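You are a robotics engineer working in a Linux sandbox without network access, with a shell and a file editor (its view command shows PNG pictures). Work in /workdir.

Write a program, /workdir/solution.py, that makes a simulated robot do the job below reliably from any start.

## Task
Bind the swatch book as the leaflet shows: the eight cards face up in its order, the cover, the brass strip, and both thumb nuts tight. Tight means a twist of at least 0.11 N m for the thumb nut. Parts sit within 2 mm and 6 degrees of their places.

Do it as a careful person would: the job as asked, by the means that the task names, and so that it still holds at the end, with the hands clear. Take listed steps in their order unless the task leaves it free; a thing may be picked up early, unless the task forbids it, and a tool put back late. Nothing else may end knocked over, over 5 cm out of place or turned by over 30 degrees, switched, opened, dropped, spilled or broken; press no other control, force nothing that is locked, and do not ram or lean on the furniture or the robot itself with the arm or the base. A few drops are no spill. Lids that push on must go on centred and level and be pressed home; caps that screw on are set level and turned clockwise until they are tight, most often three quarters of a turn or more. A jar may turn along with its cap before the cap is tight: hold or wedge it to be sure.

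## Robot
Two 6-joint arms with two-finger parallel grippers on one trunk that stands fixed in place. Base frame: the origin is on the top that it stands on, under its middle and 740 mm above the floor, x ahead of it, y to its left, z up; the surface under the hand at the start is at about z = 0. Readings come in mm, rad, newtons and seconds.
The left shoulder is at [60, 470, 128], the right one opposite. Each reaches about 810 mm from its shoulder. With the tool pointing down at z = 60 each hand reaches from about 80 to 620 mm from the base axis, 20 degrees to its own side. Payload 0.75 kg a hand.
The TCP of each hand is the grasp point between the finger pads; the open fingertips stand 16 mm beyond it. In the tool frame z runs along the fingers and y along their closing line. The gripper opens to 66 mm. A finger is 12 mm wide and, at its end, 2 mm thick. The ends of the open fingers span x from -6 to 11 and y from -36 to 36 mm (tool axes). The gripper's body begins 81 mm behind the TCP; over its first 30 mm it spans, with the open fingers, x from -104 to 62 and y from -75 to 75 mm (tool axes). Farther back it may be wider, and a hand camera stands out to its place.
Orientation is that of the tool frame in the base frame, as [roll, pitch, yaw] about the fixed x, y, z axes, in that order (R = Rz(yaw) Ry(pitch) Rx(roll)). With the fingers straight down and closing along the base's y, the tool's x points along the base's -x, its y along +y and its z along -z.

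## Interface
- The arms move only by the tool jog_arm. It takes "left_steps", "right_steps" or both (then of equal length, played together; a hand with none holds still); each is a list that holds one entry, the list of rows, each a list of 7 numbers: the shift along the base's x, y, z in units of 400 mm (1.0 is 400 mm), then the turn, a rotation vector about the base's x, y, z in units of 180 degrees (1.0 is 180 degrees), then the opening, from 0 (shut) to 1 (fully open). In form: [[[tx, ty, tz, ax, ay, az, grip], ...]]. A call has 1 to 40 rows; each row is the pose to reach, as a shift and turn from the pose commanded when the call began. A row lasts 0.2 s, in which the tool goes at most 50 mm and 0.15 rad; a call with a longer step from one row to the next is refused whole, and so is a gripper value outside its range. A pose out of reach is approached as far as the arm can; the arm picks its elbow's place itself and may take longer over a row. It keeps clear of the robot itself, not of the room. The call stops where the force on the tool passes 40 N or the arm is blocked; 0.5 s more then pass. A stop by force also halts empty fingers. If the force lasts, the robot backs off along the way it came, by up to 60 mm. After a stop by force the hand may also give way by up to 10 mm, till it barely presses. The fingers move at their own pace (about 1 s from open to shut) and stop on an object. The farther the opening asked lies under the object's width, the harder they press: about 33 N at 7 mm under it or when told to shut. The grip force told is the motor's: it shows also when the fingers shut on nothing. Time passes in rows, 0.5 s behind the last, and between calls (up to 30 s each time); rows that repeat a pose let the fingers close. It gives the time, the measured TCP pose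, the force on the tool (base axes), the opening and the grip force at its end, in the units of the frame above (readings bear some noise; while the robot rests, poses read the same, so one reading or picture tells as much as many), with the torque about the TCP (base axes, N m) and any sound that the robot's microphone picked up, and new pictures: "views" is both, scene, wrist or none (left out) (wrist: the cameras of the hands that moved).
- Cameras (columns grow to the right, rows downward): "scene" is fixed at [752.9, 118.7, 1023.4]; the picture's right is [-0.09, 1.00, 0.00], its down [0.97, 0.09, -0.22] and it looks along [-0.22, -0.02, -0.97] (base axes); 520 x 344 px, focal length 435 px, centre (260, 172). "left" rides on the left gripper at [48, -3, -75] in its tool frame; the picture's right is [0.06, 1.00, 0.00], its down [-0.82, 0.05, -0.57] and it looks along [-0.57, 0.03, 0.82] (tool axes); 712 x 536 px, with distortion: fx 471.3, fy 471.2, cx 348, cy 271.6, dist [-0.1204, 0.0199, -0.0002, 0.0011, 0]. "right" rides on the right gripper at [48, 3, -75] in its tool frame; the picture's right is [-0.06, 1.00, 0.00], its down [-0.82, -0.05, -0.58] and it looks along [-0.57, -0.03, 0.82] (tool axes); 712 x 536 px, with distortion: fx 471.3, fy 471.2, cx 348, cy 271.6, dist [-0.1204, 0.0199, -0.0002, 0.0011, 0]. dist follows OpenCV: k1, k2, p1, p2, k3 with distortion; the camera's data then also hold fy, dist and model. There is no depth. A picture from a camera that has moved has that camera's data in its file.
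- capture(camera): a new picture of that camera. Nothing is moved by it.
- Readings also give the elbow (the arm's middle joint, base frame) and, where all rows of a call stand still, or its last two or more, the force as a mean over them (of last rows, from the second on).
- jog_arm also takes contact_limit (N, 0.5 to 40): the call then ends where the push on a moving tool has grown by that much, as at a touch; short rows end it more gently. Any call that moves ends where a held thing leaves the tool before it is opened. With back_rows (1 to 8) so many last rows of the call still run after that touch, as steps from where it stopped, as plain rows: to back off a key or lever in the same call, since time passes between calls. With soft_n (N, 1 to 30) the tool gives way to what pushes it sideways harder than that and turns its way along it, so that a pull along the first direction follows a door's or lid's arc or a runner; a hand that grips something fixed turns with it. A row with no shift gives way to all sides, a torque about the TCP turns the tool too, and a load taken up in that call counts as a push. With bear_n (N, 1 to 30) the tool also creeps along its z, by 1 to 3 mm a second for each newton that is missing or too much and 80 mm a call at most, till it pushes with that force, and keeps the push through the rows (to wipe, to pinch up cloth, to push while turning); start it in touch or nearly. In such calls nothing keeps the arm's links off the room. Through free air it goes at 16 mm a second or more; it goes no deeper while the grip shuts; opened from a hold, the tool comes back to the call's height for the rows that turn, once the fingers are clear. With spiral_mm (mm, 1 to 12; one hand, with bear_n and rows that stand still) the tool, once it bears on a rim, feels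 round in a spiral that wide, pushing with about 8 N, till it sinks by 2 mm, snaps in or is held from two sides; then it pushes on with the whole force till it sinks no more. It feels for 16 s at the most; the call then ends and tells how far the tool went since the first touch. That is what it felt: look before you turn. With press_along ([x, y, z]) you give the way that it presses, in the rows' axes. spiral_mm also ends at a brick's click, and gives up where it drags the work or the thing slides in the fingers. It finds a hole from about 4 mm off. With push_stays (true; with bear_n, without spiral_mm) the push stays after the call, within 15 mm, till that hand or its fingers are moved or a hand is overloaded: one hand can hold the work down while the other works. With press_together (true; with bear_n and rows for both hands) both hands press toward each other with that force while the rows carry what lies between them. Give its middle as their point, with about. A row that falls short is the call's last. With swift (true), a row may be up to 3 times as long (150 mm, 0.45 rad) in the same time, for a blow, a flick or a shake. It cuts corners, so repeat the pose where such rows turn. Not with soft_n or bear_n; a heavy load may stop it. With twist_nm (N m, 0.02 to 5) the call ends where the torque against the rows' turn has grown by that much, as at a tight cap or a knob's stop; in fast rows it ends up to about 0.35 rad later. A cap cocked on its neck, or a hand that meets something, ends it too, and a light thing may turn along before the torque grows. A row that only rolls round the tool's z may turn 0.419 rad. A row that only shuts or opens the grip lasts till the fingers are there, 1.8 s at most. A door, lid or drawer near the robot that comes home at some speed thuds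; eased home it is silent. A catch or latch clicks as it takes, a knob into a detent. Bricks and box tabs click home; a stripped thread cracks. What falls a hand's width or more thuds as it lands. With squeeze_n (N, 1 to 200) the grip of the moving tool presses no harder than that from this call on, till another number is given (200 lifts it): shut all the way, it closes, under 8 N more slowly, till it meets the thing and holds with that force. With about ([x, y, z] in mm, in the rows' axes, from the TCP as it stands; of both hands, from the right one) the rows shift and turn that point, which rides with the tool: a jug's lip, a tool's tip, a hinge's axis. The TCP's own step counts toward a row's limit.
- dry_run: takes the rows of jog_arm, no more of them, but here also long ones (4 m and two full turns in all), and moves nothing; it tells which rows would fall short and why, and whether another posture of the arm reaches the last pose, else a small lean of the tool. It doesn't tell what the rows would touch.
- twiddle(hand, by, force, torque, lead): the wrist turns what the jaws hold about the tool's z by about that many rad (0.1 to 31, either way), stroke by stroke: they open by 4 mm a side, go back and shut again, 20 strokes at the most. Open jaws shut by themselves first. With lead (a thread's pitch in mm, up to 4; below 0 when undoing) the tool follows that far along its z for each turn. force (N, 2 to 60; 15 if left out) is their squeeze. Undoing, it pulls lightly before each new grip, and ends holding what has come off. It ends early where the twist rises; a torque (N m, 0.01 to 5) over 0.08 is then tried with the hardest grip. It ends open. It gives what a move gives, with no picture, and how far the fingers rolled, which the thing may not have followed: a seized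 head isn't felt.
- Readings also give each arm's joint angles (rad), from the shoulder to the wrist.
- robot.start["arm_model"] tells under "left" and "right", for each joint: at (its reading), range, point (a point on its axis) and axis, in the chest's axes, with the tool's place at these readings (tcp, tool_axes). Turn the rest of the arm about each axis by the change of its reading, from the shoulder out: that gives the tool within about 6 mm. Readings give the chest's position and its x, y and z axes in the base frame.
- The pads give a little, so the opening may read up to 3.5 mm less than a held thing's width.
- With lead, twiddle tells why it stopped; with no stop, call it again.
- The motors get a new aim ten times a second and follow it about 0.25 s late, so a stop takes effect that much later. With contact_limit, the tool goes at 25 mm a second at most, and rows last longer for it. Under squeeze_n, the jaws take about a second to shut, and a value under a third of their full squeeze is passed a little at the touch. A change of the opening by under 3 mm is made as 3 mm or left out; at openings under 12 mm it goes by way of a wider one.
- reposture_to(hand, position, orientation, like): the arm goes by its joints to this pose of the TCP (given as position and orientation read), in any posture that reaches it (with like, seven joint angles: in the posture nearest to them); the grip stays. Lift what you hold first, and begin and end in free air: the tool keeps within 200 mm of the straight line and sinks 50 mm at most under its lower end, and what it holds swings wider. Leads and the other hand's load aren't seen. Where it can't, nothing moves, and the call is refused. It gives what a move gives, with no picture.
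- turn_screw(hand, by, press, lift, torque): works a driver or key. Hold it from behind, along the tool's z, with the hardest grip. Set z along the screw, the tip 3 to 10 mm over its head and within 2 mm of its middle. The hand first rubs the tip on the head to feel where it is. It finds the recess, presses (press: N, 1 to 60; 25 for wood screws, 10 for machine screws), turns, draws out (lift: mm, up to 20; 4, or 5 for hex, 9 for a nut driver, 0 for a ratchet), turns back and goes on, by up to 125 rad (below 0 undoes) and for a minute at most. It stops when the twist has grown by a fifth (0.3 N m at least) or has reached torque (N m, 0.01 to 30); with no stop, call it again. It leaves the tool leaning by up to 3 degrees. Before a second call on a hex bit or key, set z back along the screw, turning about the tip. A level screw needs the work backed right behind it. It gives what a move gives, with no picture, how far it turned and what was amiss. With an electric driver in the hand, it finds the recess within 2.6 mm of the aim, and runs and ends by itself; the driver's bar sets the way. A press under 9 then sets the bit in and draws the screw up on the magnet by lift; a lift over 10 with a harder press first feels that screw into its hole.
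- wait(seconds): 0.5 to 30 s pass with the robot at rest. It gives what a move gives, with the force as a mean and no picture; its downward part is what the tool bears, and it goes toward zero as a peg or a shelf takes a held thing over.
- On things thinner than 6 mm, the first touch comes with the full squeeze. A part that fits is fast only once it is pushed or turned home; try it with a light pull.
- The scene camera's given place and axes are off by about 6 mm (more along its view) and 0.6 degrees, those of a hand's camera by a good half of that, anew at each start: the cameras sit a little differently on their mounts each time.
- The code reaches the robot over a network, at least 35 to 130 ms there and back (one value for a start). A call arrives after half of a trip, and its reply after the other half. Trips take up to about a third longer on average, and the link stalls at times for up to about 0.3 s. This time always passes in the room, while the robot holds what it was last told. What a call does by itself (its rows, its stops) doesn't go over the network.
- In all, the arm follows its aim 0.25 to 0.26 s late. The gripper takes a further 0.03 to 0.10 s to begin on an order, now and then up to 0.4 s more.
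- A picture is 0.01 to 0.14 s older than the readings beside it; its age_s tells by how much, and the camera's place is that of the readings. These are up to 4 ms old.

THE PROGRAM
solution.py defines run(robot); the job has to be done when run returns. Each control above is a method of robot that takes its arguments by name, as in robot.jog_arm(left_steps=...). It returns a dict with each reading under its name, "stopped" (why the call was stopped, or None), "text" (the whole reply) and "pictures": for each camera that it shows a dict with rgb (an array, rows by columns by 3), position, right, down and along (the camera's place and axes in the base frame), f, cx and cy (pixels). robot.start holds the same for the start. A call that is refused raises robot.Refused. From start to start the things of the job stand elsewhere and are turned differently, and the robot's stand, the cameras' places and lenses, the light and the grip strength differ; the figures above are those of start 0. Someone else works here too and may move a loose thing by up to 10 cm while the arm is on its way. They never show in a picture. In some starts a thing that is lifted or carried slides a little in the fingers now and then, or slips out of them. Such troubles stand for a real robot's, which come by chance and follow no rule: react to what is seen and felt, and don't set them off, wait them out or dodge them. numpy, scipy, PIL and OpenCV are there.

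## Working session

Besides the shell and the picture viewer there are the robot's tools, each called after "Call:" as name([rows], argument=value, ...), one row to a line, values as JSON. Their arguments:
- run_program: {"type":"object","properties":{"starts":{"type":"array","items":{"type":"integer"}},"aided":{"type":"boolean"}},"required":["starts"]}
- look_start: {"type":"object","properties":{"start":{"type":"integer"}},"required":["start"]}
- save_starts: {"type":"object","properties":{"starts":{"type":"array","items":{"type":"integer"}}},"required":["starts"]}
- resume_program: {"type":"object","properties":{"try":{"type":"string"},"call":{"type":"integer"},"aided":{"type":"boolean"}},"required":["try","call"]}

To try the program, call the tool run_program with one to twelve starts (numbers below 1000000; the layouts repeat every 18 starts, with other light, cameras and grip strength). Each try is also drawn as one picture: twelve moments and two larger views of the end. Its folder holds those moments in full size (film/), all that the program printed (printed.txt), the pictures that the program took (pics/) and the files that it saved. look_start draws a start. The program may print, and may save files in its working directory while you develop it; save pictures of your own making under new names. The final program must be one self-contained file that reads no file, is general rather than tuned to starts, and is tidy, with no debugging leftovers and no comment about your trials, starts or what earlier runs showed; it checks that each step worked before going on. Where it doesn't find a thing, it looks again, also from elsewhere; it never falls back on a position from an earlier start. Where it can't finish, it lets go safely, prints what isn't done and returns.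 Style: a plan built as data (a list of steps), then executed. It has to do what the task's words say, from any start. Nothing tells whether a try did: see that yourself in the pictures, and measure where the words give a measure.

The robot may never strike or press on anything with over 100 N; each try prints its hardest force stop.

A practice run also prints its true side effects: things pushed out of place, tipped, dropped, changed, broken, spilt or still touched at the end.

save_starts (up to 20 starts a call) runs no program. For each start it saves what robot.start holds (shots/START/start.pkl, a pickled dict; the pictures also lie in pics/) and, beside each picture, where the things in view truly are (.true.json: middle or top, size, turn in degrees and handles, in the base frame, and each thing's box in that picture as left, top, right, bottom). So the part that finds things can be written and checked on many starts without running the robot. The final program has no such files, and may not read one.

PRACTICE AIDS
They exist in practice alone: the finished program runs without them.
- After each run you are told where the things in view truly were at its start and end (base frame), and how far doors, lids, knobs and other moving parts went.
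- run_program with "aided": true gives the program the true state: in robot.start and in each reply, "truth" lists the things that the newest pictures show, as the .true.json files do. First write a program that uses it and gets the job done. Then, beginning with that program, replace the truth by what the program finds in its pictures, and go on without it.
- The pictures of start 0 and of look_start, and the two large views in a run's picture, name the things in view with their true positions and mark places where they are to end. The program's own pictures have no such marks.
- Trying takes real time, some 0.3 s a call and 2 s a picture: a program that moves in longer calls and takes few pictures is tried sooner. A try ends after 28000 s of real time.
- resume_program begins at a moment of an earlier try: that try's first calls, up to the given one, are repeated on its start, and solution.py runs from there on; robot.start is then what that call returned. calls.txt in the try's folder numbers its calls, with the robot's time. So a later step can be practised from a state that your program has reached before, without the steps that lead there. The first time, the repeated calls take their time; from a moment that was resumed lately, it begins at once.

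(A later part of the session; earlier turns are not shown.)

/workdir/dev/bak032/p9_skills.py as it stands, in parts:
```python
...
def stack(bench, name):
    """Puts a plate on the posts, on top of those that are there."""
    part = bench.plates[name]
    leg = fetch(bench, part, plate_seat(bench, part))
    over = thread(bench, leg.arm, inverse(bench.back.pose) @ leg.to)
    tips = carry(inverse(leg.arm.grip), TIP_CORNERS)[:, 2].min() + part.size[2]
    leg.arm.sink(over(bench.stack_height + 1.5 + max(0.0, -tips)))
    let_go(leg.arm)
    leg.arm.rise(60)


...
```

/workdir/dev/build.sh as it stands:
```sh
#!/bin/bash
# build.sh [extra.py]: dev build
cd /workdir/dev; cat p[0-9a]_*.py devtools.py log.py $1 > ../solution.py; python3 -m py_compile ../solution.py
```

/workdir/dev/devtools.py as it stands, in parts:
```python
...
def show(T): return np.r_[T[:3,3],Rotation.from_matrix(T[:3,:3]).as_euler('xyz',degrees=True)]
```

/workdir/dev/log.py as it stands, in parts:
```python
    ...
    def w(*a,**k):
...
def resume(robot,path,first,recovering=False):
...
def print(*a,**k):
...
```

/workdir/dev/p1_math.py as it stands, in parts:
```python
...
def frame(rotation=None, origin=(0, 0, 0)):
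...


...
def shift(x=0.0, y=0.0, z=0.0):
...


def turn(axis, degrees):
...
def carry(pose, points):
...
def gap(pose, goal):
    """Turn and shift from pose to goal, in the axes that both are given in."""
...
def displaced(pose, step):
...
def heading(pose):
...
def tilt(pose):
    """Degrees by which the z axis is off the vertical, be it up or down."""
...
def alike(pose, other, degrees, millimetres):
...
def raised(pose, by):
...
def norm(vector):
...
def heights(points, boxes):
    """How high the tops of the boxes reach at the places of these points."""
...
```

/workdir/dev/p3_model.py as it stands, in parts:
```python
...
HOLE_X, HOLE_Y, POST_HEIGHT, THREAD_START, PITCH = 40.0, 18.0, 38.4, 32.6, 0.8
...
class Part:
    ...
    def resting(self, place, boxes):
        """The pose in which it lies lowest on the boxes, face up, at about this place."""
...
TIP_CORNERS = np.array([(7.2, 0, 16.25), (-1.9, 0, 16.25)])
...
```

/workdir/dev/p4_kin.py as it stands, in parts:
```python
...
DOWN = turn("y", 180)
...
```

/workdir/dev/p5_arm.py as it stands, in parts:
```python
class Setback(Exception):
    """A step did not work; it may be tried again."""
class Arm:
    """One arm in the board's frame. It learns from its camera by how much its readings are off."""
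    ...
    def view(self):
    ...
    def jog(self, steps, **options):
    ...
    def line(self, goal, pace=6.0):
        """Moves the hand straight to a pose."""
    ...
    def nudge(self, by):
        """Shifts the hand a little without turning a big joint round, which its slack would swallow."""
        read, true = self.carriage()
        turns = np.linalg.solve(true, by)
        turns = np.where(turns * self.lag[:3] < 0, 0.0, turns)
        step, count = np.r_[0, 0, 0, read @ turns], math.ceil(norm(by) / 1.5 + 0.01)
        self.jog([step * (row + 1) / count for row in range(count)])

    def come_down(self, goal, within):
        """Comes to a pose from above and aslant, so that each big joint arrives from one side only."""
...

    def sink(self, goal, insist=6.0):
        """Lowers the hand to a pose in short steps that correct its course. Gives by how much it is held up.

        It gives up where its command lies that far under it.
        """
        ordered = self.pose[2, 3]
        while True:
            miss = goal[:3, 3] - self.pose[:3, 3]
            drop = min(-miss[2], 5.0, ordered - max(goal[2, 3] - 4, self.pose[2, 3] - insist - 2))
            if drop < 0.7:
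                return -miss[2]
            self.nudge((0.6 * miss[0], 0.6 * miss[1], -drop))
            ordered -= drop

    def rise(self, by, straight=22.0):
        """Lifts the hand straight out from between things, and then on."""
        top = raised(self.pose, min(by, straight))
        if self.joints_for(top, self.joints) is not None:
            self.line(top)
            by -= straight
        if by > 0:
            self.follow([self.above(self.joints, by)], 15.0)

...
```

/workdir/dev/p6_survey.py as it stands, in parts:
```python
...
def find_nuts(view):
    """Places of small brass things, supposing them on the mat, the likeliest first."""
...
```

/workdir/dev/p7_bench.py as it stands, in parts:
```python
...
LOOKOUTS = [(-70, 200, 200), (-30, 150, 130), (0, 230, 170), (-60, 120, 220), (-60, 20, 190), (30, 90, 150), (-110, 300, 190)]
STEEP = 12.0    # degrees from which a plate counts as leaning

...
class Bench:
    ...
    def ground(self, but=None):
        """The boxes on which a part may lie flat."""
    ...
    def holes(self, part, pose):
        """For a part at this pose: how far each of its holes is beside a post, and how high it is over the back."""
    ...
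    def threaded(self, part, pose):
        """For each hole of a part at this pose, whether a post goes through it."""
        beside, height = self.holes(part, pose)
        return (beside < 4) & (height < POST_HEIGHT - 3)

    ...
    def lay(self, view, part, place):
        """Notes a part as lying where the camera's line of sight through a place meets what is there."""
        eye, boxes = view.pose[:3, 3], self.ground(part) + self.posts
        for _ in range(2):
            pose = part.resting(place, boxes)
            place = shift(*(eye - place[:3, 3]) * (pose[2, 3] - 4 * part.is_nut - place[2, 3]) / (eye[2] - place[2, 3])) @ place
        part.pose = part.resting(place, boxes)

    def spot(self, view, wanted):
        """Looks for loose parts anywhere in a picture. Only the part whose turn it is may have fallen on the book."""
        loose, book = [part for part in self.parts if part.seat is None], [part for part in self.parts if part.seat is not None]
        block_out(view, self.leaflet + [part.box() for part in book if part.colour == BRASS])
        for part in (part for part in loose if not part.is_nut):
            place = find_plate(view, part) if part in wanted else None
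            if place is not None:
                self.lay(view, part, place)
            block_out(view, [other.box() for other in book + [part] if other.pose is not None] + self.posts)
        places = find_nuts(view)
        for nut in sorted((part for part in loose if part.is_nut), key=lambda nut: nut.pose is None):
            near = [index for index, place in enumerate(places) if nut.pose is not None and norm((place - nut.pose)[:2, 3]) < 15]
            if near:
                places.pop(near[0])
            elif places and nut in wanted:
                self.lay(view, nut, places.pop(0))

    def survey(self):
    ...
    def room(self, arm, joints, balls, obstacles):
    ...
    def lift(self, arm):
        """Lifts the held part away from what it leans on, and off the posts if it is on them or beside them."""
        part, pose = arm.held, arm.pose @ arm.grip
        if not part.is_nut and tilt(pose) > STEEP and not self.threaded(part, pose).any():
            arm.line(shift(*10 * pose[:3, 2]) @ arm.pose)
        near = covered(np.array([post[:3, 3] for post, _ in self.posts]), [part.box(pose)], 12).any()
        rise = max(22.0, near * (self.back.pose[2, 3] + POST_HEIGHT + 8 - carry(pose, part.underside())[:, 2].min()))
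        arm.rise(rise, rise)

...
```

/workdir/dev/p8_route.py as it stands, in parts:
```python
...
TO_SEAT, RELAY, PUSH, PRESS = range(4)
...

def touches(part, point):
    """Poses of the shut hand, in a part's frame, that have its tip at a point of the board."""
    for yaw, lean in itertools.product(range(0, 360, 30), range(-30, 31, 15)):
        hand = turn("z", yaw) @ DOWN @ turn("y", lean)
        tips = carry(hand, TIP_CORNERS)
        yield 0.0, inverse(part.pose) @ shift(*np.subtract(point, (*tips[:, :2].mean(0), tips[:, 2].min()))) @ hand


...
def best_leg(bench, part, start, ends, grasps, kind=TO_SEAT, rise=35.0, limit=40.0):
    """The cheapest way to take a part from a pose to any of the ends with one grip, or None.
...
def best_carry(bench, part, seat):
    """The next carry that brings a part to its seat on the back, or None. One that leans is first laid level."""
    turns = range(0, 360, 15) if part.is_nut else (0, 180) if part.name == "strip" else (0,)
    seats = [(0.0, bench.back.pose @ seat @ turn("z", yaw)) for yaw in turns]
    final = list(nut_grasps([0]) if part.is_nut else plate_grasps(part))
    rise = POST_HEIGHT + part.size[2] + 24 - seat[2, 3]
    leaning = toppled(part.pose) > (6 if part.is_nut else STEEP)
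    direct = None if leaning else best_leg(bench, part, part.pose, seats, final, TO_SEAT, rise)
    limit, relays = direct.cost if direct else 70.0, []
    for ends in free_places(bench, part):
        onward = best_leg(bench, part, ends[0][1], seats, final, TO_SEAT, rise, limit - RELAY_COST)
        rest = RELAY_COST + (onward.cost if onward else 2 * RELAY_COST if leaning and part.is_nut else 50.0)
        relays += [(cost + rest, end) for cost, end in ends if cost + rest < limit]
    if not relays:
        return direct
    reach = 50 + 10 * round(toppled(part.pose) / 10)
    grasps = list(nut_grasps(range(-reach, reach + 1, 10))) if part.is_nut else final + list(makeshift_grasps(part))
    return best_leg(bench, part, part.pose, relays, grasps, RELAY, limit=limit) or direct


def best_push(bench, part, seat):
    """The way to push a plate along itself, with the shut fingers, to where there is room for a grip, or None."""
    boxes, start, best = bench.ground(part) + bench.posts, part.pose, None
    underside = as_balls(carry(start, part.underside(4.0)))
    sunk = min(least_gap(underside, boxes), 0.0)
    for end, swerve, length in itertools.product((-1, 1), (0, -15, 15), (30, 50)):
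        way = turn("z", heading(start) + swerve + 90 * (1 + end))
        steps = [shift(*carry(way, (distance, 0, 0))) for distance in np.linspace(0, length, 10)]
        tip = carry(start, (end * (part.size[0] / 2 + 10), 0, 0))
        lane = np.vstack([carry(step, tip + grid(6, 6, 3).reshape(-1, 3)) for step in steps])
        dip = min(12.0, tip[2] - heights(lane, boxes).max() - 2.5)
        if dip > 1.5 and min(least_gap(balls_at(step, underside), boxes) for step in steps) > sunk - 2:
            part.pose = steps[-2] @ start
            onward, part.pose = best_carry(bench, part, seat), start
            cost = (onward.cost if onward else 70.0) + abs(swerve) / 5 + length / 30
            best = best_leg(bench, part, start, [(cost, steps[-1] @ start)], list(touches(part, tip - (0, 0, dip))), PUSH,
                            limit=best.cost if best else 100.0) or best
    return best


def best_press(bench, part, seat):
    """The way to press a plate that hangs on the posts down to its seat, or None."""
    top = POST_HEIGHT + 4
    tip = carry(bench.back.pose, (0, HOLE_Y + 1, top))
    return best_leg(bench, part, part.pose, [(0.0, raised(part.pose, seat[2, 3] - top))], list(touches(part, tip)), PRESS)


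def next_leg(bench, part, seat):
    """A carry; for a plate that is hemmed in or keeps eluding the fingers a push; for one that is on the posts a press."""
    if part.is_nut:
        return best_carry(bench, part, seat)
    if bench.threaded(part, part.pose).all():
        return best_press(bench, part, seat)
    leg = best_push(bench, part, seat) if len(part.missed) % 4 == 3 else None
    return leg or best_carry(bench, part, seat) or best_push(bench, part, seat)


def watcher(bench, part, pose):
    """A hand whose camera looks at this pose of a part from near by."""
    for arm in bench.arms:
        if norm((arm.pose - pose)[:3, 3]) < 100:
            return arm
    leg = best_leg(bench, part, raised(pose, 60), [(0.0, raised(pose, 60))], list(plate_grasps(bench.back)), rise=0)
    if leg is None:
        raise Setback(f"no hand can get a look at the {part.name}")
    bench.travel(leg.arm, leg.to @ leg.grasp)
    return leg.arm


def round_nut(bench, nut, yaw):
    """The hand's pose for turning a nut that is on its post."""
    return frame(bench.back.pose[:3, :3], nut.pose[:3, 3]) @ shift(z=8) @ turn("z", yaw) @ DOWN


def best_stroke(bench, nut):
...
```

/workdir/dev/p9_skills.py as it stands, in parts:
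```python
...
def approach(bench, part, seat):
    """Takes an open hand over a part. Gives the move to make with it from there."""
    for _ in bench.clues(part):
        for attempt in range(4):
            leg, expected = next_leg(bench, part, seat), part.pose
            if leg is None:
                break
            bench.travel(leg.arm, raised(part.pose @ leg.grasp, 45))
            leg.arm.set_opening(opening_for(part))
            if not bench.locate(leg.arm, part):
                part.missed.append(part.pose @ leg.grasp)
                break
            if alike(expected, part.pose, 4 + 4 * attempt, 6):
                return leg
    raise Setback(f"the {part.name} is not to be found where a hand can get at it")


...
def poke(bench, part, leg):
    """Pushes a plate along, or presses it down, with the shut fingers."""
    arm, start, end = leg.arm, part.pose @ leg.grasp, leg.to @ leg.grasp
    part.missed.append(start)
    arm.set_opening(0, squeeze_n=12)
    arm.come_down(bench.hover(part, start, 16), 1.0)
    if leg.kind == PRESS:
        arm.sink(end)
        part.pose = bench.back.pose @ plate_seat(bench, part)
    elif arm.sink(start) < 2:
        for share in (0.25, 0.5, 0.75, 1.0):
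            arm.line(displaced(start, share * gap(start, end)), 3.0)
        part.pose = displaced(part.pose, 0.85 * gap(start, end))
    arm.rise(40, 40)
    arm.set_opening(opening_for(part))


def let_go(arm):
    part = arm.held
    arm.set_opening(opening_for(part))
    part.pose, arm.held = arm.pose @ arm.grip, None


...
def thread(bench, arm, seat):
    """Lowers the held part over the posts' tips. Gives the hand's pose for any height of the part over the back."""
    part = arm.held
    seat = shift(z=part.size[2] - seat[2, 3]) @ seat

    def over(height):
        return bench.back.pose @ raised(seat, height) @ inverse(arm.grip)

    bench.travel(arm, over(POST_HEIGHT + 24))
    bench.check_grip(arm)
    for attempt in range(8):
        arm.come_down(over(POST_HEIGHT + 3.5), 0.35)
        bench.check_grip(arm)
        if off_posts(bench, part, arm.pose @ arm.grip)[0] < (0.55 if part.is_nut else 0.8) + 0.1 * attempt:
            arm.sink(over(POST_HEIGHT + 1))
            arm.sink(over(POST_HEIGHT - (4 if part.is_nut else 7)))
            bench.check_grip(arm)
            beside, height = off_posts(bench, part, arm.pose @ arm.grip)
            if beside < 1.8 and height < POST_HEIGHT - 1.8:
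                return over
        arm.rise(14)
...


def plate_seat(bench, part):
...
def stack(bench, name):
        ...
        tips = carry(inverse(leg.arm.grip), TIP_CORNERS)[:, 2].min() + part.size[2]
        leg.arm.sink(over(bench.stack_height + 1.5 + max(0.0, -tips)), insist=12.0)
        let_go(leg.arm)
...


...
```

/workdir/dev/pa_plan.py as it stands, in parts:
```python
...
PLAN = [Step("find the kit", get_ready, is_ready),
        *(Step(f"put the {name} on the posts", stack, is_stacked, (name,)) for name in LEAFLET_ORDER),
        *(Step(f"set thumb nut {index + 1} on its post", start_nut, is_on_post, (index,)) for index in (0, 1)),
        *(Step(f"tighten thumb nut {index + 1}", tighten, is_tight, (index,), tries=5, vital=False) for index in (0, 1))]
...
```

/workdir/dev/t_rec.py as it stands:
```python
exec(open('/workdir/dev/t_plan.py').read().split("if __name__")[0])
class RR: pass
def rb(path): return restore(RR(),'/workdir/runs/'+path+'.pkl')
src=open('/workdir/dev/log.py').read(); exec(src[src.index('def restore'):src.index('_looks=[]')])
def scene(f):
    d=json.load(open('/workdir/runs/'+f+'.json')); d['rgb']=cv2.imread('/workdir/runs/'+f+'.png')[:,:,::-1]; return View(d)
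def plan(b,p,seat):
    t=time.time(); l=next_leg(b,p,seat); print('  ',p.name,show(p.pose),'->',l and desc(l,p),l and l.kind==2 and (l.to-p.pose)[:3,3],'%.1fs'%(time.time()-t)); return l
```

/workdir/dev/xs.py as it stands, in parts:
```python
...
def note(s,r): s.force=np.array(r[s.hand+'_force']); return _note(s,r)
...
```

```bash
cd /workdir/runs; for f in 031*/log.txt 033_*/log.txt 034_*/log.txt; do awk -v f=$f '/CHECKPOINT.*put/{n=$6} /locate_posts/{if($5<0.62)print f,n,$0}' $f; done | cut -c1-150; sed -n 660,725p 034_start23/log.txt | grep -vE "register|come_down|off_posts" | cut -c1-200
```

```text
033_start20/log.txt strip   o100 locate_posts r12 7 0.54 d [-0.   -0.    0.06 -0.2   0.11  0.  ]
033_start22/log.txt strip   o109 locate_posts r12 15 0.58 d [ 0.    0.   -0.11  0.19 -0.28  0.  ]
033_start27/log.txt strip   o98 locate_posts r12 17 0.61 d [-0.   -0.   -0.33  0.11  0.02 -0.  ]
034_start12/log.txt blue   o41 locate_posts r12 10 0.27 d [ 0.   -0.    0.29  0.02 -0.95 -0.  ]
034_start12/log.txt orange   o80 locate_posts r12 4 0.09 d [-0.   -0.   -0.07 -0.04  0.03  0.  ]
034_start12/log.txt red   o130 locate_posts r12 24 0.57 d [-0.   -0.   -0.3  -0.16  0.26 -0.  ]
034_start12/log.txt cover   o163 locate_posts r12 12 0.57 d [-0.    0.   -0.54  0.13  1.69  0.  ]
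034_start12/log.txt strip   o185 locate_posts r12 13 0.46 d [ 0.   -0.    0.05 -0.45 -1.27  0.  ]
034_start12/log.txt strip   o187 locate_posts r12 10 0.53 d [ 0.   -0.    0.32 -0.57 -0.75  0.  ]
034_start14/log.txt purple   o25 locate_posts r12 4 0.44 d [-0.    0.    0.04  0.2   0.22  0.  ]
034_start21/log.txt blue   o28 locate_posts r12 14 0.33 d [ 0.   -0.   -0.27  0.26 -0.24 -0.  ]
034_start21/log.txt strip   o125 locate_posts r12 16 0.57 d [-0.    0.   -0.08  0.12 -0.05 -0.  ]
034_start23/log.txt cover   o135 locate_posts r12 0 0.00 d [-0.  0. -0.  0.  0.  0.]
034_start23/log.txt strip   o160 locate_posts r12 16 0.57 d [-0.    0.   -0.06  0.2   0.11 -0.  ]
== first thumb nut R left c5.8 lean-10 off-1 from [-61.5 -54.   53.2   0.    0.    0. ] via [ 0.  60.  22.4  0.   0.  30. ]
  o184 match first  r50 9 0.14 d [ 0.    0.    0.    1.38  5.33 -0.  ]
  LOCATE first thumb nut False [-61.5 -54.   53.2   0.    0.    0. ] top 0 [([-100.0, 60.0, 51.0], -124.0, 0), ([40.0, -120.0, 16.0], -165.0, 0)]
== first thumb nut S left c1.5 lean-0 off-1 from [-94.5  93.   22.4   0.    0.    0. ] 
  o186 match first  r50 4 0.08 d [ 0.02  0.    0.    1.78 -8.67 -0.  ]
  LOCATE first thumb nut False [-94.5  93.   22.4   0.    0.    0. ] top 0 [([-100.0, 60.0, 51.0], -124.0, 0), ([40.0, -120.0, 16.0], -165.0, 0)]
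== first thumb nut NO LEG [242.58 -15.76  13.     0.     0.     0.  ]
Trouble with 'set thumb nut 1 on its post': the first thumb nut is not to be found where a hand can get at it
CHECKPOINT 1278 2316s before recover
survey [('first ', [48.0, -121.0, 0.0]), ('second', [45.0, -123.0, 0.0])]
  o189 sight_nut r36 2 0.12 d [ 0.    0.   -0.    0.07 -2.11 -0.  ]
== first thumb nut R right c7.0 lean-10 off-1 from [  48.06 -120.73   35.4     0.      0.      0.  ] via [ -80.  -110.    22.4    0.     0.     0. ]
  o190 match first  r50 10 0.16 d [ 0.01 -0.01 -0.01 -4.16 -4.33 -0.  ]
== first thumb nut NO LEG [  45.08 -123.09   22.27    0.2    -0.97   -0.  ]
survey [('first ', None), ('second', [45.0, -123.0, 0.0])]
== first thumb nut S left c2.0 lean-0 off1 from [-100.76   79.75   28.      0.      0.      0.  ] 
  o193 match first  r50 4 0.08 d [-0.    0.    0.   -0.78  3.65  0.  ]
  LOCATE first thumb nut True [-92.16  75.69  19.53 -74.64   1.27  -0.97] top 75 [([-100.0, 60.0, 51.0], -124.0, 0), ([40.0, -120.0, 16.0], -165.0, 0)]
== first thumb nut R left c17.9 lean50 off-0 from [-92.16  75.69  19.53 -74.64   1.27  -0.97] via [ -0.7   58.8   23.62 -18.     0.41 151.25]
  o194 match first  r50 19 0.29 d [-5.37  1.75  0.   -0.15  0.44 -0.36]
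== first thumb nut S left c1.3 lean-0 off-2 from [-95.05  58.26  58.37   0.72  -0.73   0.54] 
  o195 match first  r50 42 0.81 d [ 0.07  0.08  0.   -0.49 -1.25  0.  ]
  o196 match first  r50 48 0.75 d [-0.03  0.13 -0.02 -0.23  0.07 -0.01]
[1331 2459s] sink left [ 0.26  0.6   0.11 -0.47 -0.58  0.56]
[1332 2461s] grip 18.9 18.5
  o197 match first  r40 37 0.97 d [ 0.    0.66 -0.   -0.01 -0.05 -0.07]
  o198 match first  r40 35 0.95 d [ 0.22  0.17 -0.    0.04  0.04  0.01]
  o199 match first  r40 33 0.89 d [ 0.34  0.28 -0.   -0.02  0.01 -0.05]
[1348 2483s] sink left [ 0.04  0.32 -0.1  -0.3  -0.2  -0.59]
[1351 2487s] sink left [ 0.19  0.39 -0.1  -0.52  0.44  1.81]
  o200 match first  r40 34 0.94 d [ 0.45  0.56  0.   -1.53  0.9  -0.12]
  o201 sight_nut r36 16 1.00 d [-0.   -0.    0.   -0.01  0.88  0.  ]
  o202 sight_nut r36 13 0.81 d [-0.    0.    0.    0.02 -0.14  0.  ]
[1360 2503s] measure beside 0.82 h 5.55 [-93.04 -40.57  62.75]
CHECKPOINT 1360 2503s set thumb nut 2 on its post t2450
== second thumb nut R left c11.7 lean40 off0 from [  45.  -123.    22.4    0.     0.     0. ] via [  0.   60.   22.4   0.    0.  -60. ]
  o203 match second r50 47 0.98 d [ 0.02  0.02 -0.   -0.   -0.08 -0.  ]
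  o204 match second r50 48 1.00 d [ 0.05  0.04 -0.    0.    0.03 -0.02]
[1373 2525s] sink left [ 0.06 -0.    0.26 -0.26 -0.64  1.77]
[1374 2527s] grip 19.2 17.7
  o205 match second r40 35 0.97 d [ 0.1   0.03 -0.    0.04 -0.02 -0.06]
```

```bash
cd /workdir/dev; mkdir -p bak035; cp p[0-9a]_*.py bak035/; python3 - <<'EOF'
import re
def sub(f,a,b):
    s=open(f).read(); assert s.count(a)==1,(f,a,s.count(a)); open(f,'w').write(s.replace(a,b))
# sink
s=open('p5_arm.py').read()
a=s[s.index('    def sink(self'):s.index('    def rise(self')]
sub('p5_arm.py',a,'''    def sink(self, goal, insist=14.0):
        """Lowers the hand to a pose in short steps that correct its course. Gives by how much it is held up.

        It gives up where its command lies that far under it, or sooner if the hand is almost there.
        """
        ordered = self.pose[2, 3]
        for _ in range(20):
            miss = goal[:3, 3] - self.pose[:3, 3]
            drop = min(-miss[2], 5.0, ordered - (goal[2, 3] - 4 if miss[2] > -3 else self.pose[2, 3] - insist))
            if drop < 0.7:
                break
            ordered += self.nudge((0.6 * miss[0], 0.6 * miss[1], -drop))[2]
        return self.pose[2, 3] - goal[2, 3]

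''')
sub('p5_arm.py','''which its slack would swallow."""''','''which its slack would swallow. Gives the shift ordered."""''')
sub('p5_arm.py','''        self.jog([step * (row + 1) / count for row in range(count)])
''','''        self.jog([step * (row + 1) / count for row in range(count)])
        return true @ turns
''')
sub('p7_bench.py','return (beside < 4) & (height < POST_HEIGHT - 3)','return (beside < 3.5) & (height < POST_HEIGHT + 0.5)')
sub('p7_bench.py','''        eye, boxes = view.pose[:3, 3], self.ground(part) + self.posts
        for _ in range(2):
            pose = part.resting(place, boxes)
            place = shift(*(eye - place[:3, 3]) * (pose[2, 3] - 4 * part.is_nut - place[2, 3]) / (eye[2] - place[2, 3])) @ place
        part.pose = part.resting(place, boxes)
''','''        eye, boxes = view.pose[:3, 3], self.ground(part) + self.posts
        ray, under_top = (place[:3, 3] - eye) / (place[2, 3] - eye[2]), 4 * part.is_nut
        sight = eye + np.outer(np.arange(70.0, 0, -2) - eye[2], ray)
        level = sight[np.argmax(sight[:, 2] <= heights(sight, boxes) + part.size[2] - under_top), 2]
        for _ in range(3):
            part.pose = part.resting(frame(place[:3, :3], eye + ray * (level - eye[2])), boxes)
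            level = part.pose[2, 3] - under_top
''')
sub('p7_bench.py','''        places = find_nuts(view)
        for nut in sorted((part for part in loose if part.is_nut), key=lambda nut: nut.pose is None):
            near = [index for index, place in enumerate(places) if nut.pose is not None and norm((place - nut.pose)[:2, 3]) < 15]
            if near:
                places.pop(near[0])
            elif places and nut in wanted:
                self.lay(view, nut, places.pop(0))
''','''        places, missing = find_nuts(view), []
        for nut in (part for part in loose if part.is_nut):
            others = [place for place in places if nut.pose is None or norm((place - nut.pose)[:2, 3]) > 15]
            if len(others) == len(places) and nut in wanted:
                missing.append(nut)
            places = others
        for nut, place in zip(missing, places):
            self.lay(view, nut, place)
''')
s=open('p8_route.py').read()
a=s[s.index('def best_press('):s.index('def watcher(')]
sub('p8_route.py',a,'''def best_press(bench, part, seat):
    """The way to press a plate that hangs on the posts down to its seat, or None."""
    top = POST_HEIGHT + 4
    tip = carry(bench.back.pose, (0, HOLE_Y + 2, top))
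    return best_leg(bench, part, part.pose, [(0.0, raised(part.pose, seat[2, 3] - top))], list(touches(part, tip)), PRESS)


def best_flatten(bench, part, seat):
    """The way to make a plate that stands against the posts slide down flat, by a push on its face, or None."""
    up, width = np.sign(part.pose[2, 1]), part.size[1]
    tip, foot = carry(part.pose, [(0, up * 0.15 * width, 0), (0, -up * width / 2, -part.size[2])])
    away = (foot - tip)[:2] / norm((foot - tip)[:2])
    end = shift(*0.38 * width * away, foot[2] + part.size[2] + 2 - tip[2]) @ part.pose
    grasps = [(cost, grasp) for cost, grasp in touches(part, tip + (0, 0, 3)) if tilt(grasp) < tilt(part.pose) + 8]
    return best_leg(bench, part, part.pose, [(0.0, raised(end, -3))], grasps, PUSH)


def ways_to_move(bench, part):
    """What to try with a part as it lies, in this order. Gripping a plate that hangs or stands would turn it over."""
    if part.is_nut:
        return [best_carry]
    threaded, misses = bench.threaded(part, part.pose), len(part.missed)
    if threaded.all() and misses < 6:
        return [best_press]
    if tilt(part.pose) > STANDING and not threaded.any() and misses < 6:
        return [best_flatten, best_carry]
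    return [best_push, best_carry] if misses % 4 == 3 else [best_carry, best_push]


def next_leg(bench, part, seat):
    return next(filter(None, (way(bench, part, seat) for way in ways_to_move(bench, part))), None)


''')
sub('p7_bench.py','''STEEP = 12.0    # degrees from which a plate counts as leaning''','''LEANING, STANDING = 12.0, 32.0      # degrees from which a plate counts as such''')
sub('p7_bench.py','tilt(pose) > STEEP','tilt(pose) > LEANING')
sub('p8_route.py','else STEEP)','else LEANING)')
sub('p9_skills.py','''            leg, expected = next_leg(bench, part, seat), part.pose
''','''            leg, expected, ways = next_leg(bench, part, seat), part.pose, ways_to_move(bench, part)
''')
sub('p9_skills.py','''            if alike(expected, part.pose, 4 + 4 * attempt, 6):''','''            if alike(expected, part.pose, 4 + 4 * attempt, 6) and (ways == ways_to_move(bench, part) or attempt > 1):''')
sub('p9_skills.py','''        for share in (0.25, 0.5, 0.75, 1.0):
            arm.line(displaced(start, share * gap(start, end)), 3.0)
        part.pose = displaced(part.pose, 0.85 * gap(start, end))
''','''        for waypoint in (displaced(start, share * gap(start, end)) for share in (0.25, 0.5, 0.75, 1.0)):
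            arm.line(waypoint, 3.0)
            if norm(gap(arm.pose, waypoint)[3:]) > 9:
                break
        part.pose = part.resting(shift(*0.85 * gap(start, arm.pose)[3:]) @ part.pose, bench.ground(part))
''')
sub('p9_skills.py','''            arm.sink(over(POST_HEIGHT + 1))
            arm.sink(over(POST_HEIGHT - (4 if part.is_nut else 7)))''','''            for height in (1, -4 if part.is_nut else -7):
                arm.sink(over(POST_HEIGHT + height), insist=8.0)''')
sub('p9_skills.py',"max(0.0, -tips)), insist=12.0)","max(0.0, -tips)))")
sub('p9_skills.py','''    part = arm.held
    bench.lift(arm)
    part.pose, grasp''','''    """Puts the held part down where there is room. If it does not come away it is left where it is."""
    part = arm.held
    try:
        bench.lift(arm)
    except Setback:
        let_go(arm)
        return
    part.pose, grasp''')
EOF
grep -n "STEEP" *.py; cat t_plan.py lib.py | head -60
```

```text
exec(open('/workdir/dev/lib.py').read())
class R: pass
def setup(i):
    r=R(); r.start=pickle.load(open(f'../shots/{i}/start.pkl','rb')); b=Bench(r)
    T=json.load(open(f'../shots/{i}/pics/000_scene.true.json'))['things']
    bt=[t for t in T if 'board' in t['name']][0]; B=shift(*bt['centre'][:2])
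    for a in b.arms: a.board=B
    for k,P in layout().items():
        if k in b.plates: b.plates[k].pose=P
    for n,t in zip(b.nuts,[t for t in T if 'nut' in t['name']]):
        c=carry(inverse(B),t['centre']); R_=np.eye(4)
        if t['tilt']>5: R_=turn('y',t['tilt']) if c[0]>150 else turn('x',t['tilt'])
        n.pose=shift(*c)@R_@shift(z=6.5)
    return b
def desc(l,p):
    P=p.pose@l.grasp; Q=l.to@l.grasp; g=l.grasp
    return f"{l.arm.hand[0]} c{l.cost:.1f} lean{math.degrees(math.asin(g[2,0])):.0f} tilt{tilt(P):.0f} off{carry(g,[2.6,0,12])[0]:.0f} s{l.arm.stretch(P):.2f}/{l.arm.stretch(Q):.2f}"+('' if l.kind==0 else f' {"SRPD"[l.kind]} via{l.to[:2,3].round()} t{toppled(l.to):.0f} ht{tilt(Q):.0f}')
if __name__=='__main__':
  for i in sys.argv[1:]:
    b=setup(i); t0=time.time(); out=[]
    for k,p in list(b.plates.items())+[('nut',n) for n in b.nuts]:
        if k=='nut': seat=shift((-40,40)[b.nuts.index(p)],18,28+13)
        else: seat=shift(0,18 if k=='strip' else 0,b.stack_height+p.size[2])
        o=k+': '
        try:
          for _ in range(5):
            l=next_leg(b,p,seat); o+=desc(l,p)+' | '
            p.pose=l.to if (l.kind==0 or k!='nut' or toppled(l.to)>30) else shift(*l.to[:2,3],22.5)
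            if l.kind==0: break
        except AttributeError as e: o+='no hand'
        p.seat=seat; out.append(o)
    print(i,f'{time.time()-t0:.1f}s'); print('   '+'\n   '.join(out if os.environ.get('V') else [o for o in out if (o[:3] in ('nut',) and 'via' in o) or 'no hand' in o or ' D ' in o]))
import sys,pickle,json,time,glob,os
sys.path.insert(0,'/workdir/dev')
for f in sorted(glob.glob('/workdir/dev/p[0-9a]_*.py')): exec(compile(open(f).read(),f,'exec'))
from mont import mont
exec(open('/workdir/dev/devtools.py').read())
def looks(run):
    L=pickle.load(open(f'/workdir/runs/{run}/looks.pkl','rb')); fs=sorted(glob.glob(f'/workdir/runs/{run}/pics/*.png'),key=lambda f:int(os.path.basename(f).split('_')[0]))
    caps=max(l['cap'] for l in L); calls=[l for l in open(f'/workdir/runs/{run}/calls.txt')]
    first=os.path.basename(fs[0]).split('_')[0]; fs=[f for f in fs if not os.path.basename(f).startswith(first+'_')]
    for l in L: l['file']=fs[l['cap']-1] if len(fs)>=l['cap'] else None
    return L
def view_of(l):
    d=json.load(open(l['file'][:-4]+'.json')); d['rgb']=cv2.imread(l['file'])[:,:,::-1]; v=View(d); v.pose=l['pose']; v.blocked=finger_mask(v,l['mount'],l['width']); return v
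```

```bash
cd /workdir/dev; nproc; cat > drops2.py <<'EOF'

# dev only: make the fingers open above the posts
import random
DROP={'left':None,'done':[],'rng':None,'salt':2,'times':{'black':3,'purple':2,'blue':2,'green':1,'yellow':1,'orange':1,'red':0,'pink':1,'cover':1,'strip':2,'first thumb nut':1,'second thumb nut':1}}
_jog=Arm.jog
def jog(self,steps,**o):
    fr=sys._getframe(1); names=[]
    while fr: names.append(fr.f_code.co_name); fr=fr.f_back
    if self.held is None or 'thread' not in names or 'come_down' not in names or DROP['done'].count(self.held.name)>=DROP['times'][self.held.name]:
        return _jog(self,steps,**o)
    R=DROP['rng']=DROP['rng'] or random.Random(DROP['salt']+int(abs(self.robot.start['left_position'][0]*1000+self.robot.start['right_position'][1]*77)))
    if DROP['left'] is None: DROP['left']=[R.random(),R.choice([0,0,0,1,1,2])]
    share,skip=DROP['left']
    if skip: DROP['left'][1]-=1; return _jog(self,steps,**o)
    k=int(share*len(steps)); steps=steps[:k+3]; wide=min(66,self.width+8)/66
    rows=[[*map(float,s[3:]/400),*map(float,s[:3]/math.pi),wide if i>=k else 0.0] for i,s in enumerate(steps)]
    self.note(self.robot.jog_arm(**{f"{self.hand}_steps":[rows]})); self.aim=displaced(self.aim,steps[-1])
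    DROP['done'].append(self.held.name); DROP['left']=None
    print('DROPPED',self.held.name,show(self.pose@self.grip))
    self.opening=wide*66
    _jog(self,[np.zeros(6)]*2); h=self.held; self.held=None; self.rise(30); self.held=h; self.opening=0.0
    raise Setback('synthetic drop')
Arm.jog=jog
PLAN[13:]=[]
EOF
python3 t_plan.py 1 12; cat > t_f.py <<'EOF'
exec(open('/workdir/dev/t_rec.py').read())
b=rb('034_start14/cp126')
p=b.plates['purple']
for T in ([-77.4,-1.86,41.12,47.76],[-69.14,6.13,39.25,39.5],[-68,2,42,55]):
    p.pose=shift(*T[:3])@turn('z',90)@turn('x',T[3]); print(b.holes(p,p.pose),[w.__name__ for w in ways_to_move(b,p)]); l=plan(b,p,plate_seat(b,p)); print(show(p.pose@l.grasp),show(l.to@l.grasp))
p=b.plates['strip']; p.pose=shift(-84.84,1.2,49.6)@turn('z',90)@turn('x',53); print(b.holes(p,p.pose),[w.__name__ for w in ways_to_move(b,p)]); l=plan(b,p,plate_seat(b,p)); print(show(p.pose@l.grasp),show(l.to@l.grasp))
EOF
python3 t_f.py
```

```text
2
1 3.7s
   nut: r c12.9 lean10 tilt10 off-0 s0.75/0.91 R via[ -80. -110.] t0 ht10 | l c4.7 lean10 tilt10 off-1 s0.93/0.91 R via[ 0. 60.] t0 ht10 | l c0.0 lean-0 tilt0 off-2 s0.85/0.88 | 
   nut: l c11.9 lean40 tilt40 off1 s0.96/0.84 R via[ 0. 60.] t0 ht40 | l c0.0 lean-0 tilt0 off-2 s0.85/0.78 | 
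12 3.4s
   nut: r c27.9 lean80 tilt40 off1 s0.97/0.88 R via[  3. -60.] t43 ht39 | l c8.7 lean50 tilt13 off1 s0.91/0.91 R via[-1. 59.] t18 ht33 | l c0.0 lean-0 tilt0 off-2 s0.85/0.88 | 
(array([2.66, 2.64]), array([35.83, 35.83])) ['best_press']
   purple [-77.4   -1.86  41.12  47.76   0.    90.  ] -> l c0.0 lean-22 tilt0 off2 s0.84/0.82 D via[-77.  -2.] t48 ht0 False 0.0s
[-94.06  -2.55  75.65 180.     0.   120.  ] [-94.06  -2.55  38.05 180.     0.   120.  ]
(array([10.91, 10.88]), array([31.85, 31.85])) ['best_flatten', 'best_carry']
   purple [-69.14   6.13  39.25  39.5    0.    90.  ] -> l c0.2 lean-33 tilt0 off-0 s0.84/0.86 P via[-49.   6.] t40 ht0 [ 20.52  -0.   -22.78] 0.0s
[-73.1    4.81  63.65 180.     0.   150.  ] [-52.58   4.8   40.87 180.     0.   150.  ]
(array([13.3 , 13.28]), array([38.37, 38.37])) ['best_flatten', 'best_carry']
   purple [-68.   2.  42.  55.   0.  90.] -> l c0.7 lean-45 tilt0 off0 s0.85/0.86 P via[-47.   2.] t55 ht0 [ 20.52  -0.   -28.73] 0.0s
[ -70.35    3.32   67.89 -180.      0.   -150.  ] [ -49.83    3.32   39.16 -180.      0.   -150.  ]
(array([5.56, 5.53]), array([30.19, 30.19])) ['best_flatten', 'best_carry']
   strip [-84.84   1.2   49.6   53.     0.    90.  ] -> l c0.0 lean-24 tilt0 off-0 s0.84/0.84 P via[-79.   1.] t53 ht0 [ 6.08 -0.   -7.71] 0.0s
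[-84.96  -1.09  70.77 180.     0.   120.  ] [-78.88  -1.09  63.05 180.     0.   120.  ]
```

```bash
cd /workdir/dev; python3 - <<'EOF'
def sub(f,a,b):
    s=open(f).read(); assert s.count(a)==1,(f,a,s.count(a)); open(f,'w').write(s.replace(a,b))
sub('p8_route.py','''def touches(part, point):
    """Poses of the shut hand, in a part's frame, that have its tip at a point of the board."""
    for yaw, lean in itertools.product(range(0, 360, 30), range(-30, 31, 15)):
        hand = turn("z", yaw) @ DOWN @ turn("y", lean)
        tips = carry(hand, TIP_CORNERS)
        yield 0.0, inverse(part.pose) @ shift(*np.subtract(point, (*tips[:, :2].mean(0), tips[:, 2].min()))) @ hand
''','''def touches(part, point, crosswise=False):
    """Poses of the shut hand, in a part's frame, that have its tip at a point of the board: best along the part, or across."""
    for yaw, lean in itertools.product(range(0, 360, 30), range(-30, 31, 15)):
        hand = turn("z", heading(part.pose) + 90 * crosswise + yaw) @ DOWN @ turn("y", lean)
        tips = carry(hand, TIP_CORNERS)
        place = shift(*np.subtract(point, (*tips[:, :2].mean(0), tips[:, 2].min())))
        yield 4 * abs(math.sin(math.radians(yaw))), inverse(part.pose) @ place @ hand
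''')
sub('p8_route.py','''            best = best_leg(bench, part, start, [(cost, steps[-1] @ start)], list(touches(part, tip - (0, 0, dip))), PUSH,
                            limit=best.cost if best else 100.0) or best
''','''            grasps = list(touches(part, tip - (0, 0, dip), crosswise=True))
            best = best_leg(bench, part, start, [(cost, steps[-1] @ start)], grasps, PUSH, limit=best.cost if best else 100.0) or best
''')
EOF
python3 t_f.py; cat > xr.py <<'EOF'

def run(robot): resume(robot,'/workdir/runs/034_start14/cp126.pkl',2,True)
PLAN[3:]=[]
EOF
./build.sh xr.py; grep -n "CHECKPOINT" ../runs/034_start14/log.txt | head
```

```text
(array([2.66, 2.64]), array([35.83, 35.83])) ['best_press']
   purple [-77.4   -1.86  41.12  47.76   0.    90.  ] -> l c0.0 lean-0 tilt0 off2 s0.84/0.82 D via[-77.  -2.] t48 ht0 False 0.0s
[-95.39  -2.9   75.65 180.     0.    90.  ] [-95.39  -2.9   38.05 180.     0.    90.  ]
(array([10.91, 10.88]), array([31.85, 31.85])) ['best_flatten', 'best_carry']
   purple [-69.14   6.13  39.25  39.5    0.    90.  ] -> l c0.2 lean-0 tilt0 off-0 s0.84/0.86 P via[-49.   6.] t40 ht0 [ 20.52  -0.   -22.78] 0.0s
[-75.39   3.48  63.65 180.     0.    90.  ] [-54.87   3.48  40.87 180.     0.    90.  ]
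(array([13.3 , 13.28]), array([38.37, 38.37])) ['best_flatten', 'best_carry']
   purple [-68.   2.  42.  55.   0.  90.] -> l c0.8 lean-0 tilt0 off-0 s0.85/0.86 P via[-47.   2.] t55 ht0 [ 20.52  -0.   -28.73] 0.0s
[-72.65  -0.65  67.89 180.     0.    90.  ] [-52.13  -0.65  39.16 180.     0.    90.  ]
(array([5.56, 5.53]), array([30.19, 30.19])) ['best_flatten', 'best_carry']
   strip [-84.84   1.2   49.6   53.     0.    90.  ] -> l c0.1 lean-0 tilt0 off-0 s0.84/0.84 P via[-79.   1.] t53 ht0 [ 6.08 -0.   -7.71] 0.0s
[-86.28  -1.45  70.77 180.     0.    90.  ] [-80.2   -1.45  63.05 180.     0.    90.  ]
1:CHECKPOINT 0 0s find the kit t2
9:CHECKPOINT 25 61s put the black on the posts t38
22:CHECKPOINT 46 102s before recover
54:CHECKPOINT 96 191s put the purple on the posts t135
69:CHECKPOINT 126 247s before recover
112:CHECKPOINT 203 407s before recover
129:CHECKPOINT 246 503s before recover
146:CHECKPOINT 289 600s before recover
163:CHECKPOINT 332 697s before recover
180:CHECKPOINT 375 794s before recover
```

Call:
resume_program(try="034_start14", call=126, aided=true)

```text
start 14: the program ran to its end; ended at 406 s after 82 calls; force stops 0; side effects: none; picture: runs/036_start14/film.png
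truly, at the start (base frame, mm): black swatch card middle [380.0, -88.0, 18.0], turned 0.0 degrees; purple swatch card middle [540.0, 375.0, 18.0], turned 180.0 degrees; blue swatch card middle [380.0, -175.0, 18.0], turned 180.0 degrees; green swatch card middle [540.0, 288.0, 18.0], turned 0.0 degrees; yellow swatch card middle [540.0, -175.0, 18.0], turned 180.0 degrees; orange swatch card middle [380.0, 375.0, 18.0], turned 180.0 degrees; red swatch card middle [380.0, 288.0, 18.0], turned 0.0 degrees; pink swatch card middle [540.0, -88.0, 18.0], turned 180.0 degrees; swatch book cover middle [495.0, 100.0, 19.0], turned 90.0 degrees; brass strip middle [568.0, 100.0, 19.0], turned 90.0 degrees; thumb nut middle [557.0, 209.0, 16.0], turned 167.0 degrees; thumb nut middle [320.0, -4.0, 16.0], turned -176.0 degrees; swatch book back middle [385.0, 100.0, 32.0], turned 90.0 degrees; swatch book leaflet middle [180.0, 152.0, 133.0], turned 92.0 degrees; swatch work board middle [460.0, 100.0, 9.0], turned 90.0 degrees
truly, at the end (base frame, mm): black swatch card middle [402.0, 100.0, 18.0], turned 90.0 degrees; purple swatch card middle [355.0, 106.0, 16.0], turned 90.0 degrees; blue swatch card middle [397.0, -173.0, 18.0], turned -180.0 degrees; green swatch card middle [556.0, 290.0, 18.0], turned 0.0 degrees; yellow swatch card middle [557.0, -173.0, 18.0], turned -180.0 degrees; orange swatch card middle [396.0, 377.0, 18.0], turned -180.0 degrees; red swatch card middle [396.0, 290.0, 18.0], turned 0.0 degrees; pink swatch card middle [557.0, -86.0, 18.0], turned -180.0 degrees; swatch book cover middle [512.0, 102.0, 19.0], turned 90.0 degrees; brass strip middle [584.0, 102.0, 19.0], turned 90.0 degrees; thumb nut middle [573.0, 211.0, 16.0], turned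 167.0 degrees; thumb nut middle [337.0, -3.0, 16.0], turned -176.0 degrees; swatch book leaflet middle [180.0, 152.0, 133.0], turned 92.0 degrees; swatch book back middle [403.0, 101.0, 32.0], turned 90.0 degrees; swatch work board middle [477.0, 102.0, 9.0], turned 90.0 degrees
Trouble with 'put the purple on the posts': it does not pass its check
```

```bash
cd /workdir/runs; grep -vE "register" 036_start14/log.txt | cut -c1-190 | head -60; ls 036_start14 | head -40 | tr '\n' ' '
```

```text
CHECKPOINT 126 0s before recover
[127 251s] grip 0.0 1.9
survey [('purple', [-76.0, 0.0, 90.0]), ('blue', [-80.0, -275.0, 180.0]), ('green', [80.0, 188.0, 0.0]), ('yellow', [82.0, -275.0, 180.0]), ('orange', [-80.0, 275.0, 180.0]), ('red', [-80.0,
CHECKPOINT 135 267s put the purple on the posts t172
== purple D left c0.0 lean0 off-0 from [-76.16   0.19  44.09  41.94   0.    90.  ] via [-76.16   0.19   6.49  41.94   0.    90.  ]
  o2 match purple r50 123 1.00 d [ 5.65 -0.05  0.09 -2.09 -1.26 -3.  ]
  LOCATE purple True [-77.23  -1.9   41.02  47.59  -0.09  90.03] top 48 [([-75.0, 5.0, 40.0], 90.0, 48)]
== purple D left c0.0 lean-0 off2 from [-77.23  -1.9   41.02  47.59  -0.09  90.03] via [-77.23  -1.9    3.42  47.59  -0.09  90.03]
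  o3 match purple r50 115 1.00 d [ 0.07  0.07 -0.12 -0.01 -0.35 -0.14]
  LOCATE purple True [-77.1   -1.91  40.67  47.66   0.04  89.99] top 48 [([-75.0, 5.0, 40.0], 90.0, 48)]
[144 289s] grip 0.0 4.8
[149 297s] come_down left [ 0.01 -0.28 -0.23  0.06  0.64 -0.27]
[161 314s] sink left [ 0.83 -0.9   0.93 -0.54 -0.76 -1.14]
[163 319s] poked [-75.39  -0.26  21.8   -0.     0.    89.98]
  o4 match purple r24 55 0.40 d [-10.54  -0.81   0.71   0.1    1.55 -11.84]
Trouble with 'put the purple on the posts': it does not pass its check
CHECKPOINT 164 319s before recover
survey [('purple', [-75.0, -0.0, 90.0]), ('blue', [-80.0, -275.0, 180.0]), ('green', [80.0, 188.0, 0.0]), ('yellow', [82.0, -275.0, 180.0]), ('orange', [-80.0, 275.0, 180.0]), ('red', [-80.0
  o6 match purple r24 110 0.88 d [-1.01 -0.63  0.07  0.22 -0.66 -3.79]
  o6 locate_posts r12 39 0.85 d [ 0.    0.    0.17 -0.25 -1.23 -0.  ]
     back [-74.16  -0.51  17.    -0.     0.    90.15]
     off_posts 0.79 h -1.3 [ 0.48  0.57  1.01 -1.02 -0.63 -0.09]
== purple D left c0.8 lean1 off0 from [-74.72  -0.04  18.01  -1.02  -0.63  90.06] via [-74.72  -0.04 -19.59  -1.02  -0.63  90.06]
  o7 match purple r50 84 0.88 d [ 0.33 -0.35  0.05 -0.15 -0.06 -0.18]
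[181 358s] grip 0.0 2.0
[185 365s] come_down left [ 0.02 -0.08  0.26  0.23 -0.12 -0.76]
[197 381s] sink left [-0.71 -0.39  0.13  0.62  0.58  0.05]
[199 387s] poked [-74.16  -0.51  21.8   -0.     0.    90.15]
  o8 match purple r24 117 0.97 d [ 0.32 -0.44 -0.01 -0.36  0.49 -2.89]
  o8 locate_posts r12 38 0.83 d [ 0.    0.   -0.    0.1   0.17 -0.  ]
     back [-74.33  -0.41  17.    -0.     0.    90.14]
     off_posts 0.55 h -0.1 [-0.46  0.32  1.91  0.32 -0.44 -0.01]
CHECKPOINT 200 387s take the hands clear t275
calls.txt cp126.pkl cp135.pkl cp164.pkl cp200.pkl film film.png log.txt looks.pkl o001.jpg o002.jpg o003.jpg o004.jpg o005.jpg o006.jpg o007.jpg o008.jpg pics printed.txt solution.py 
```

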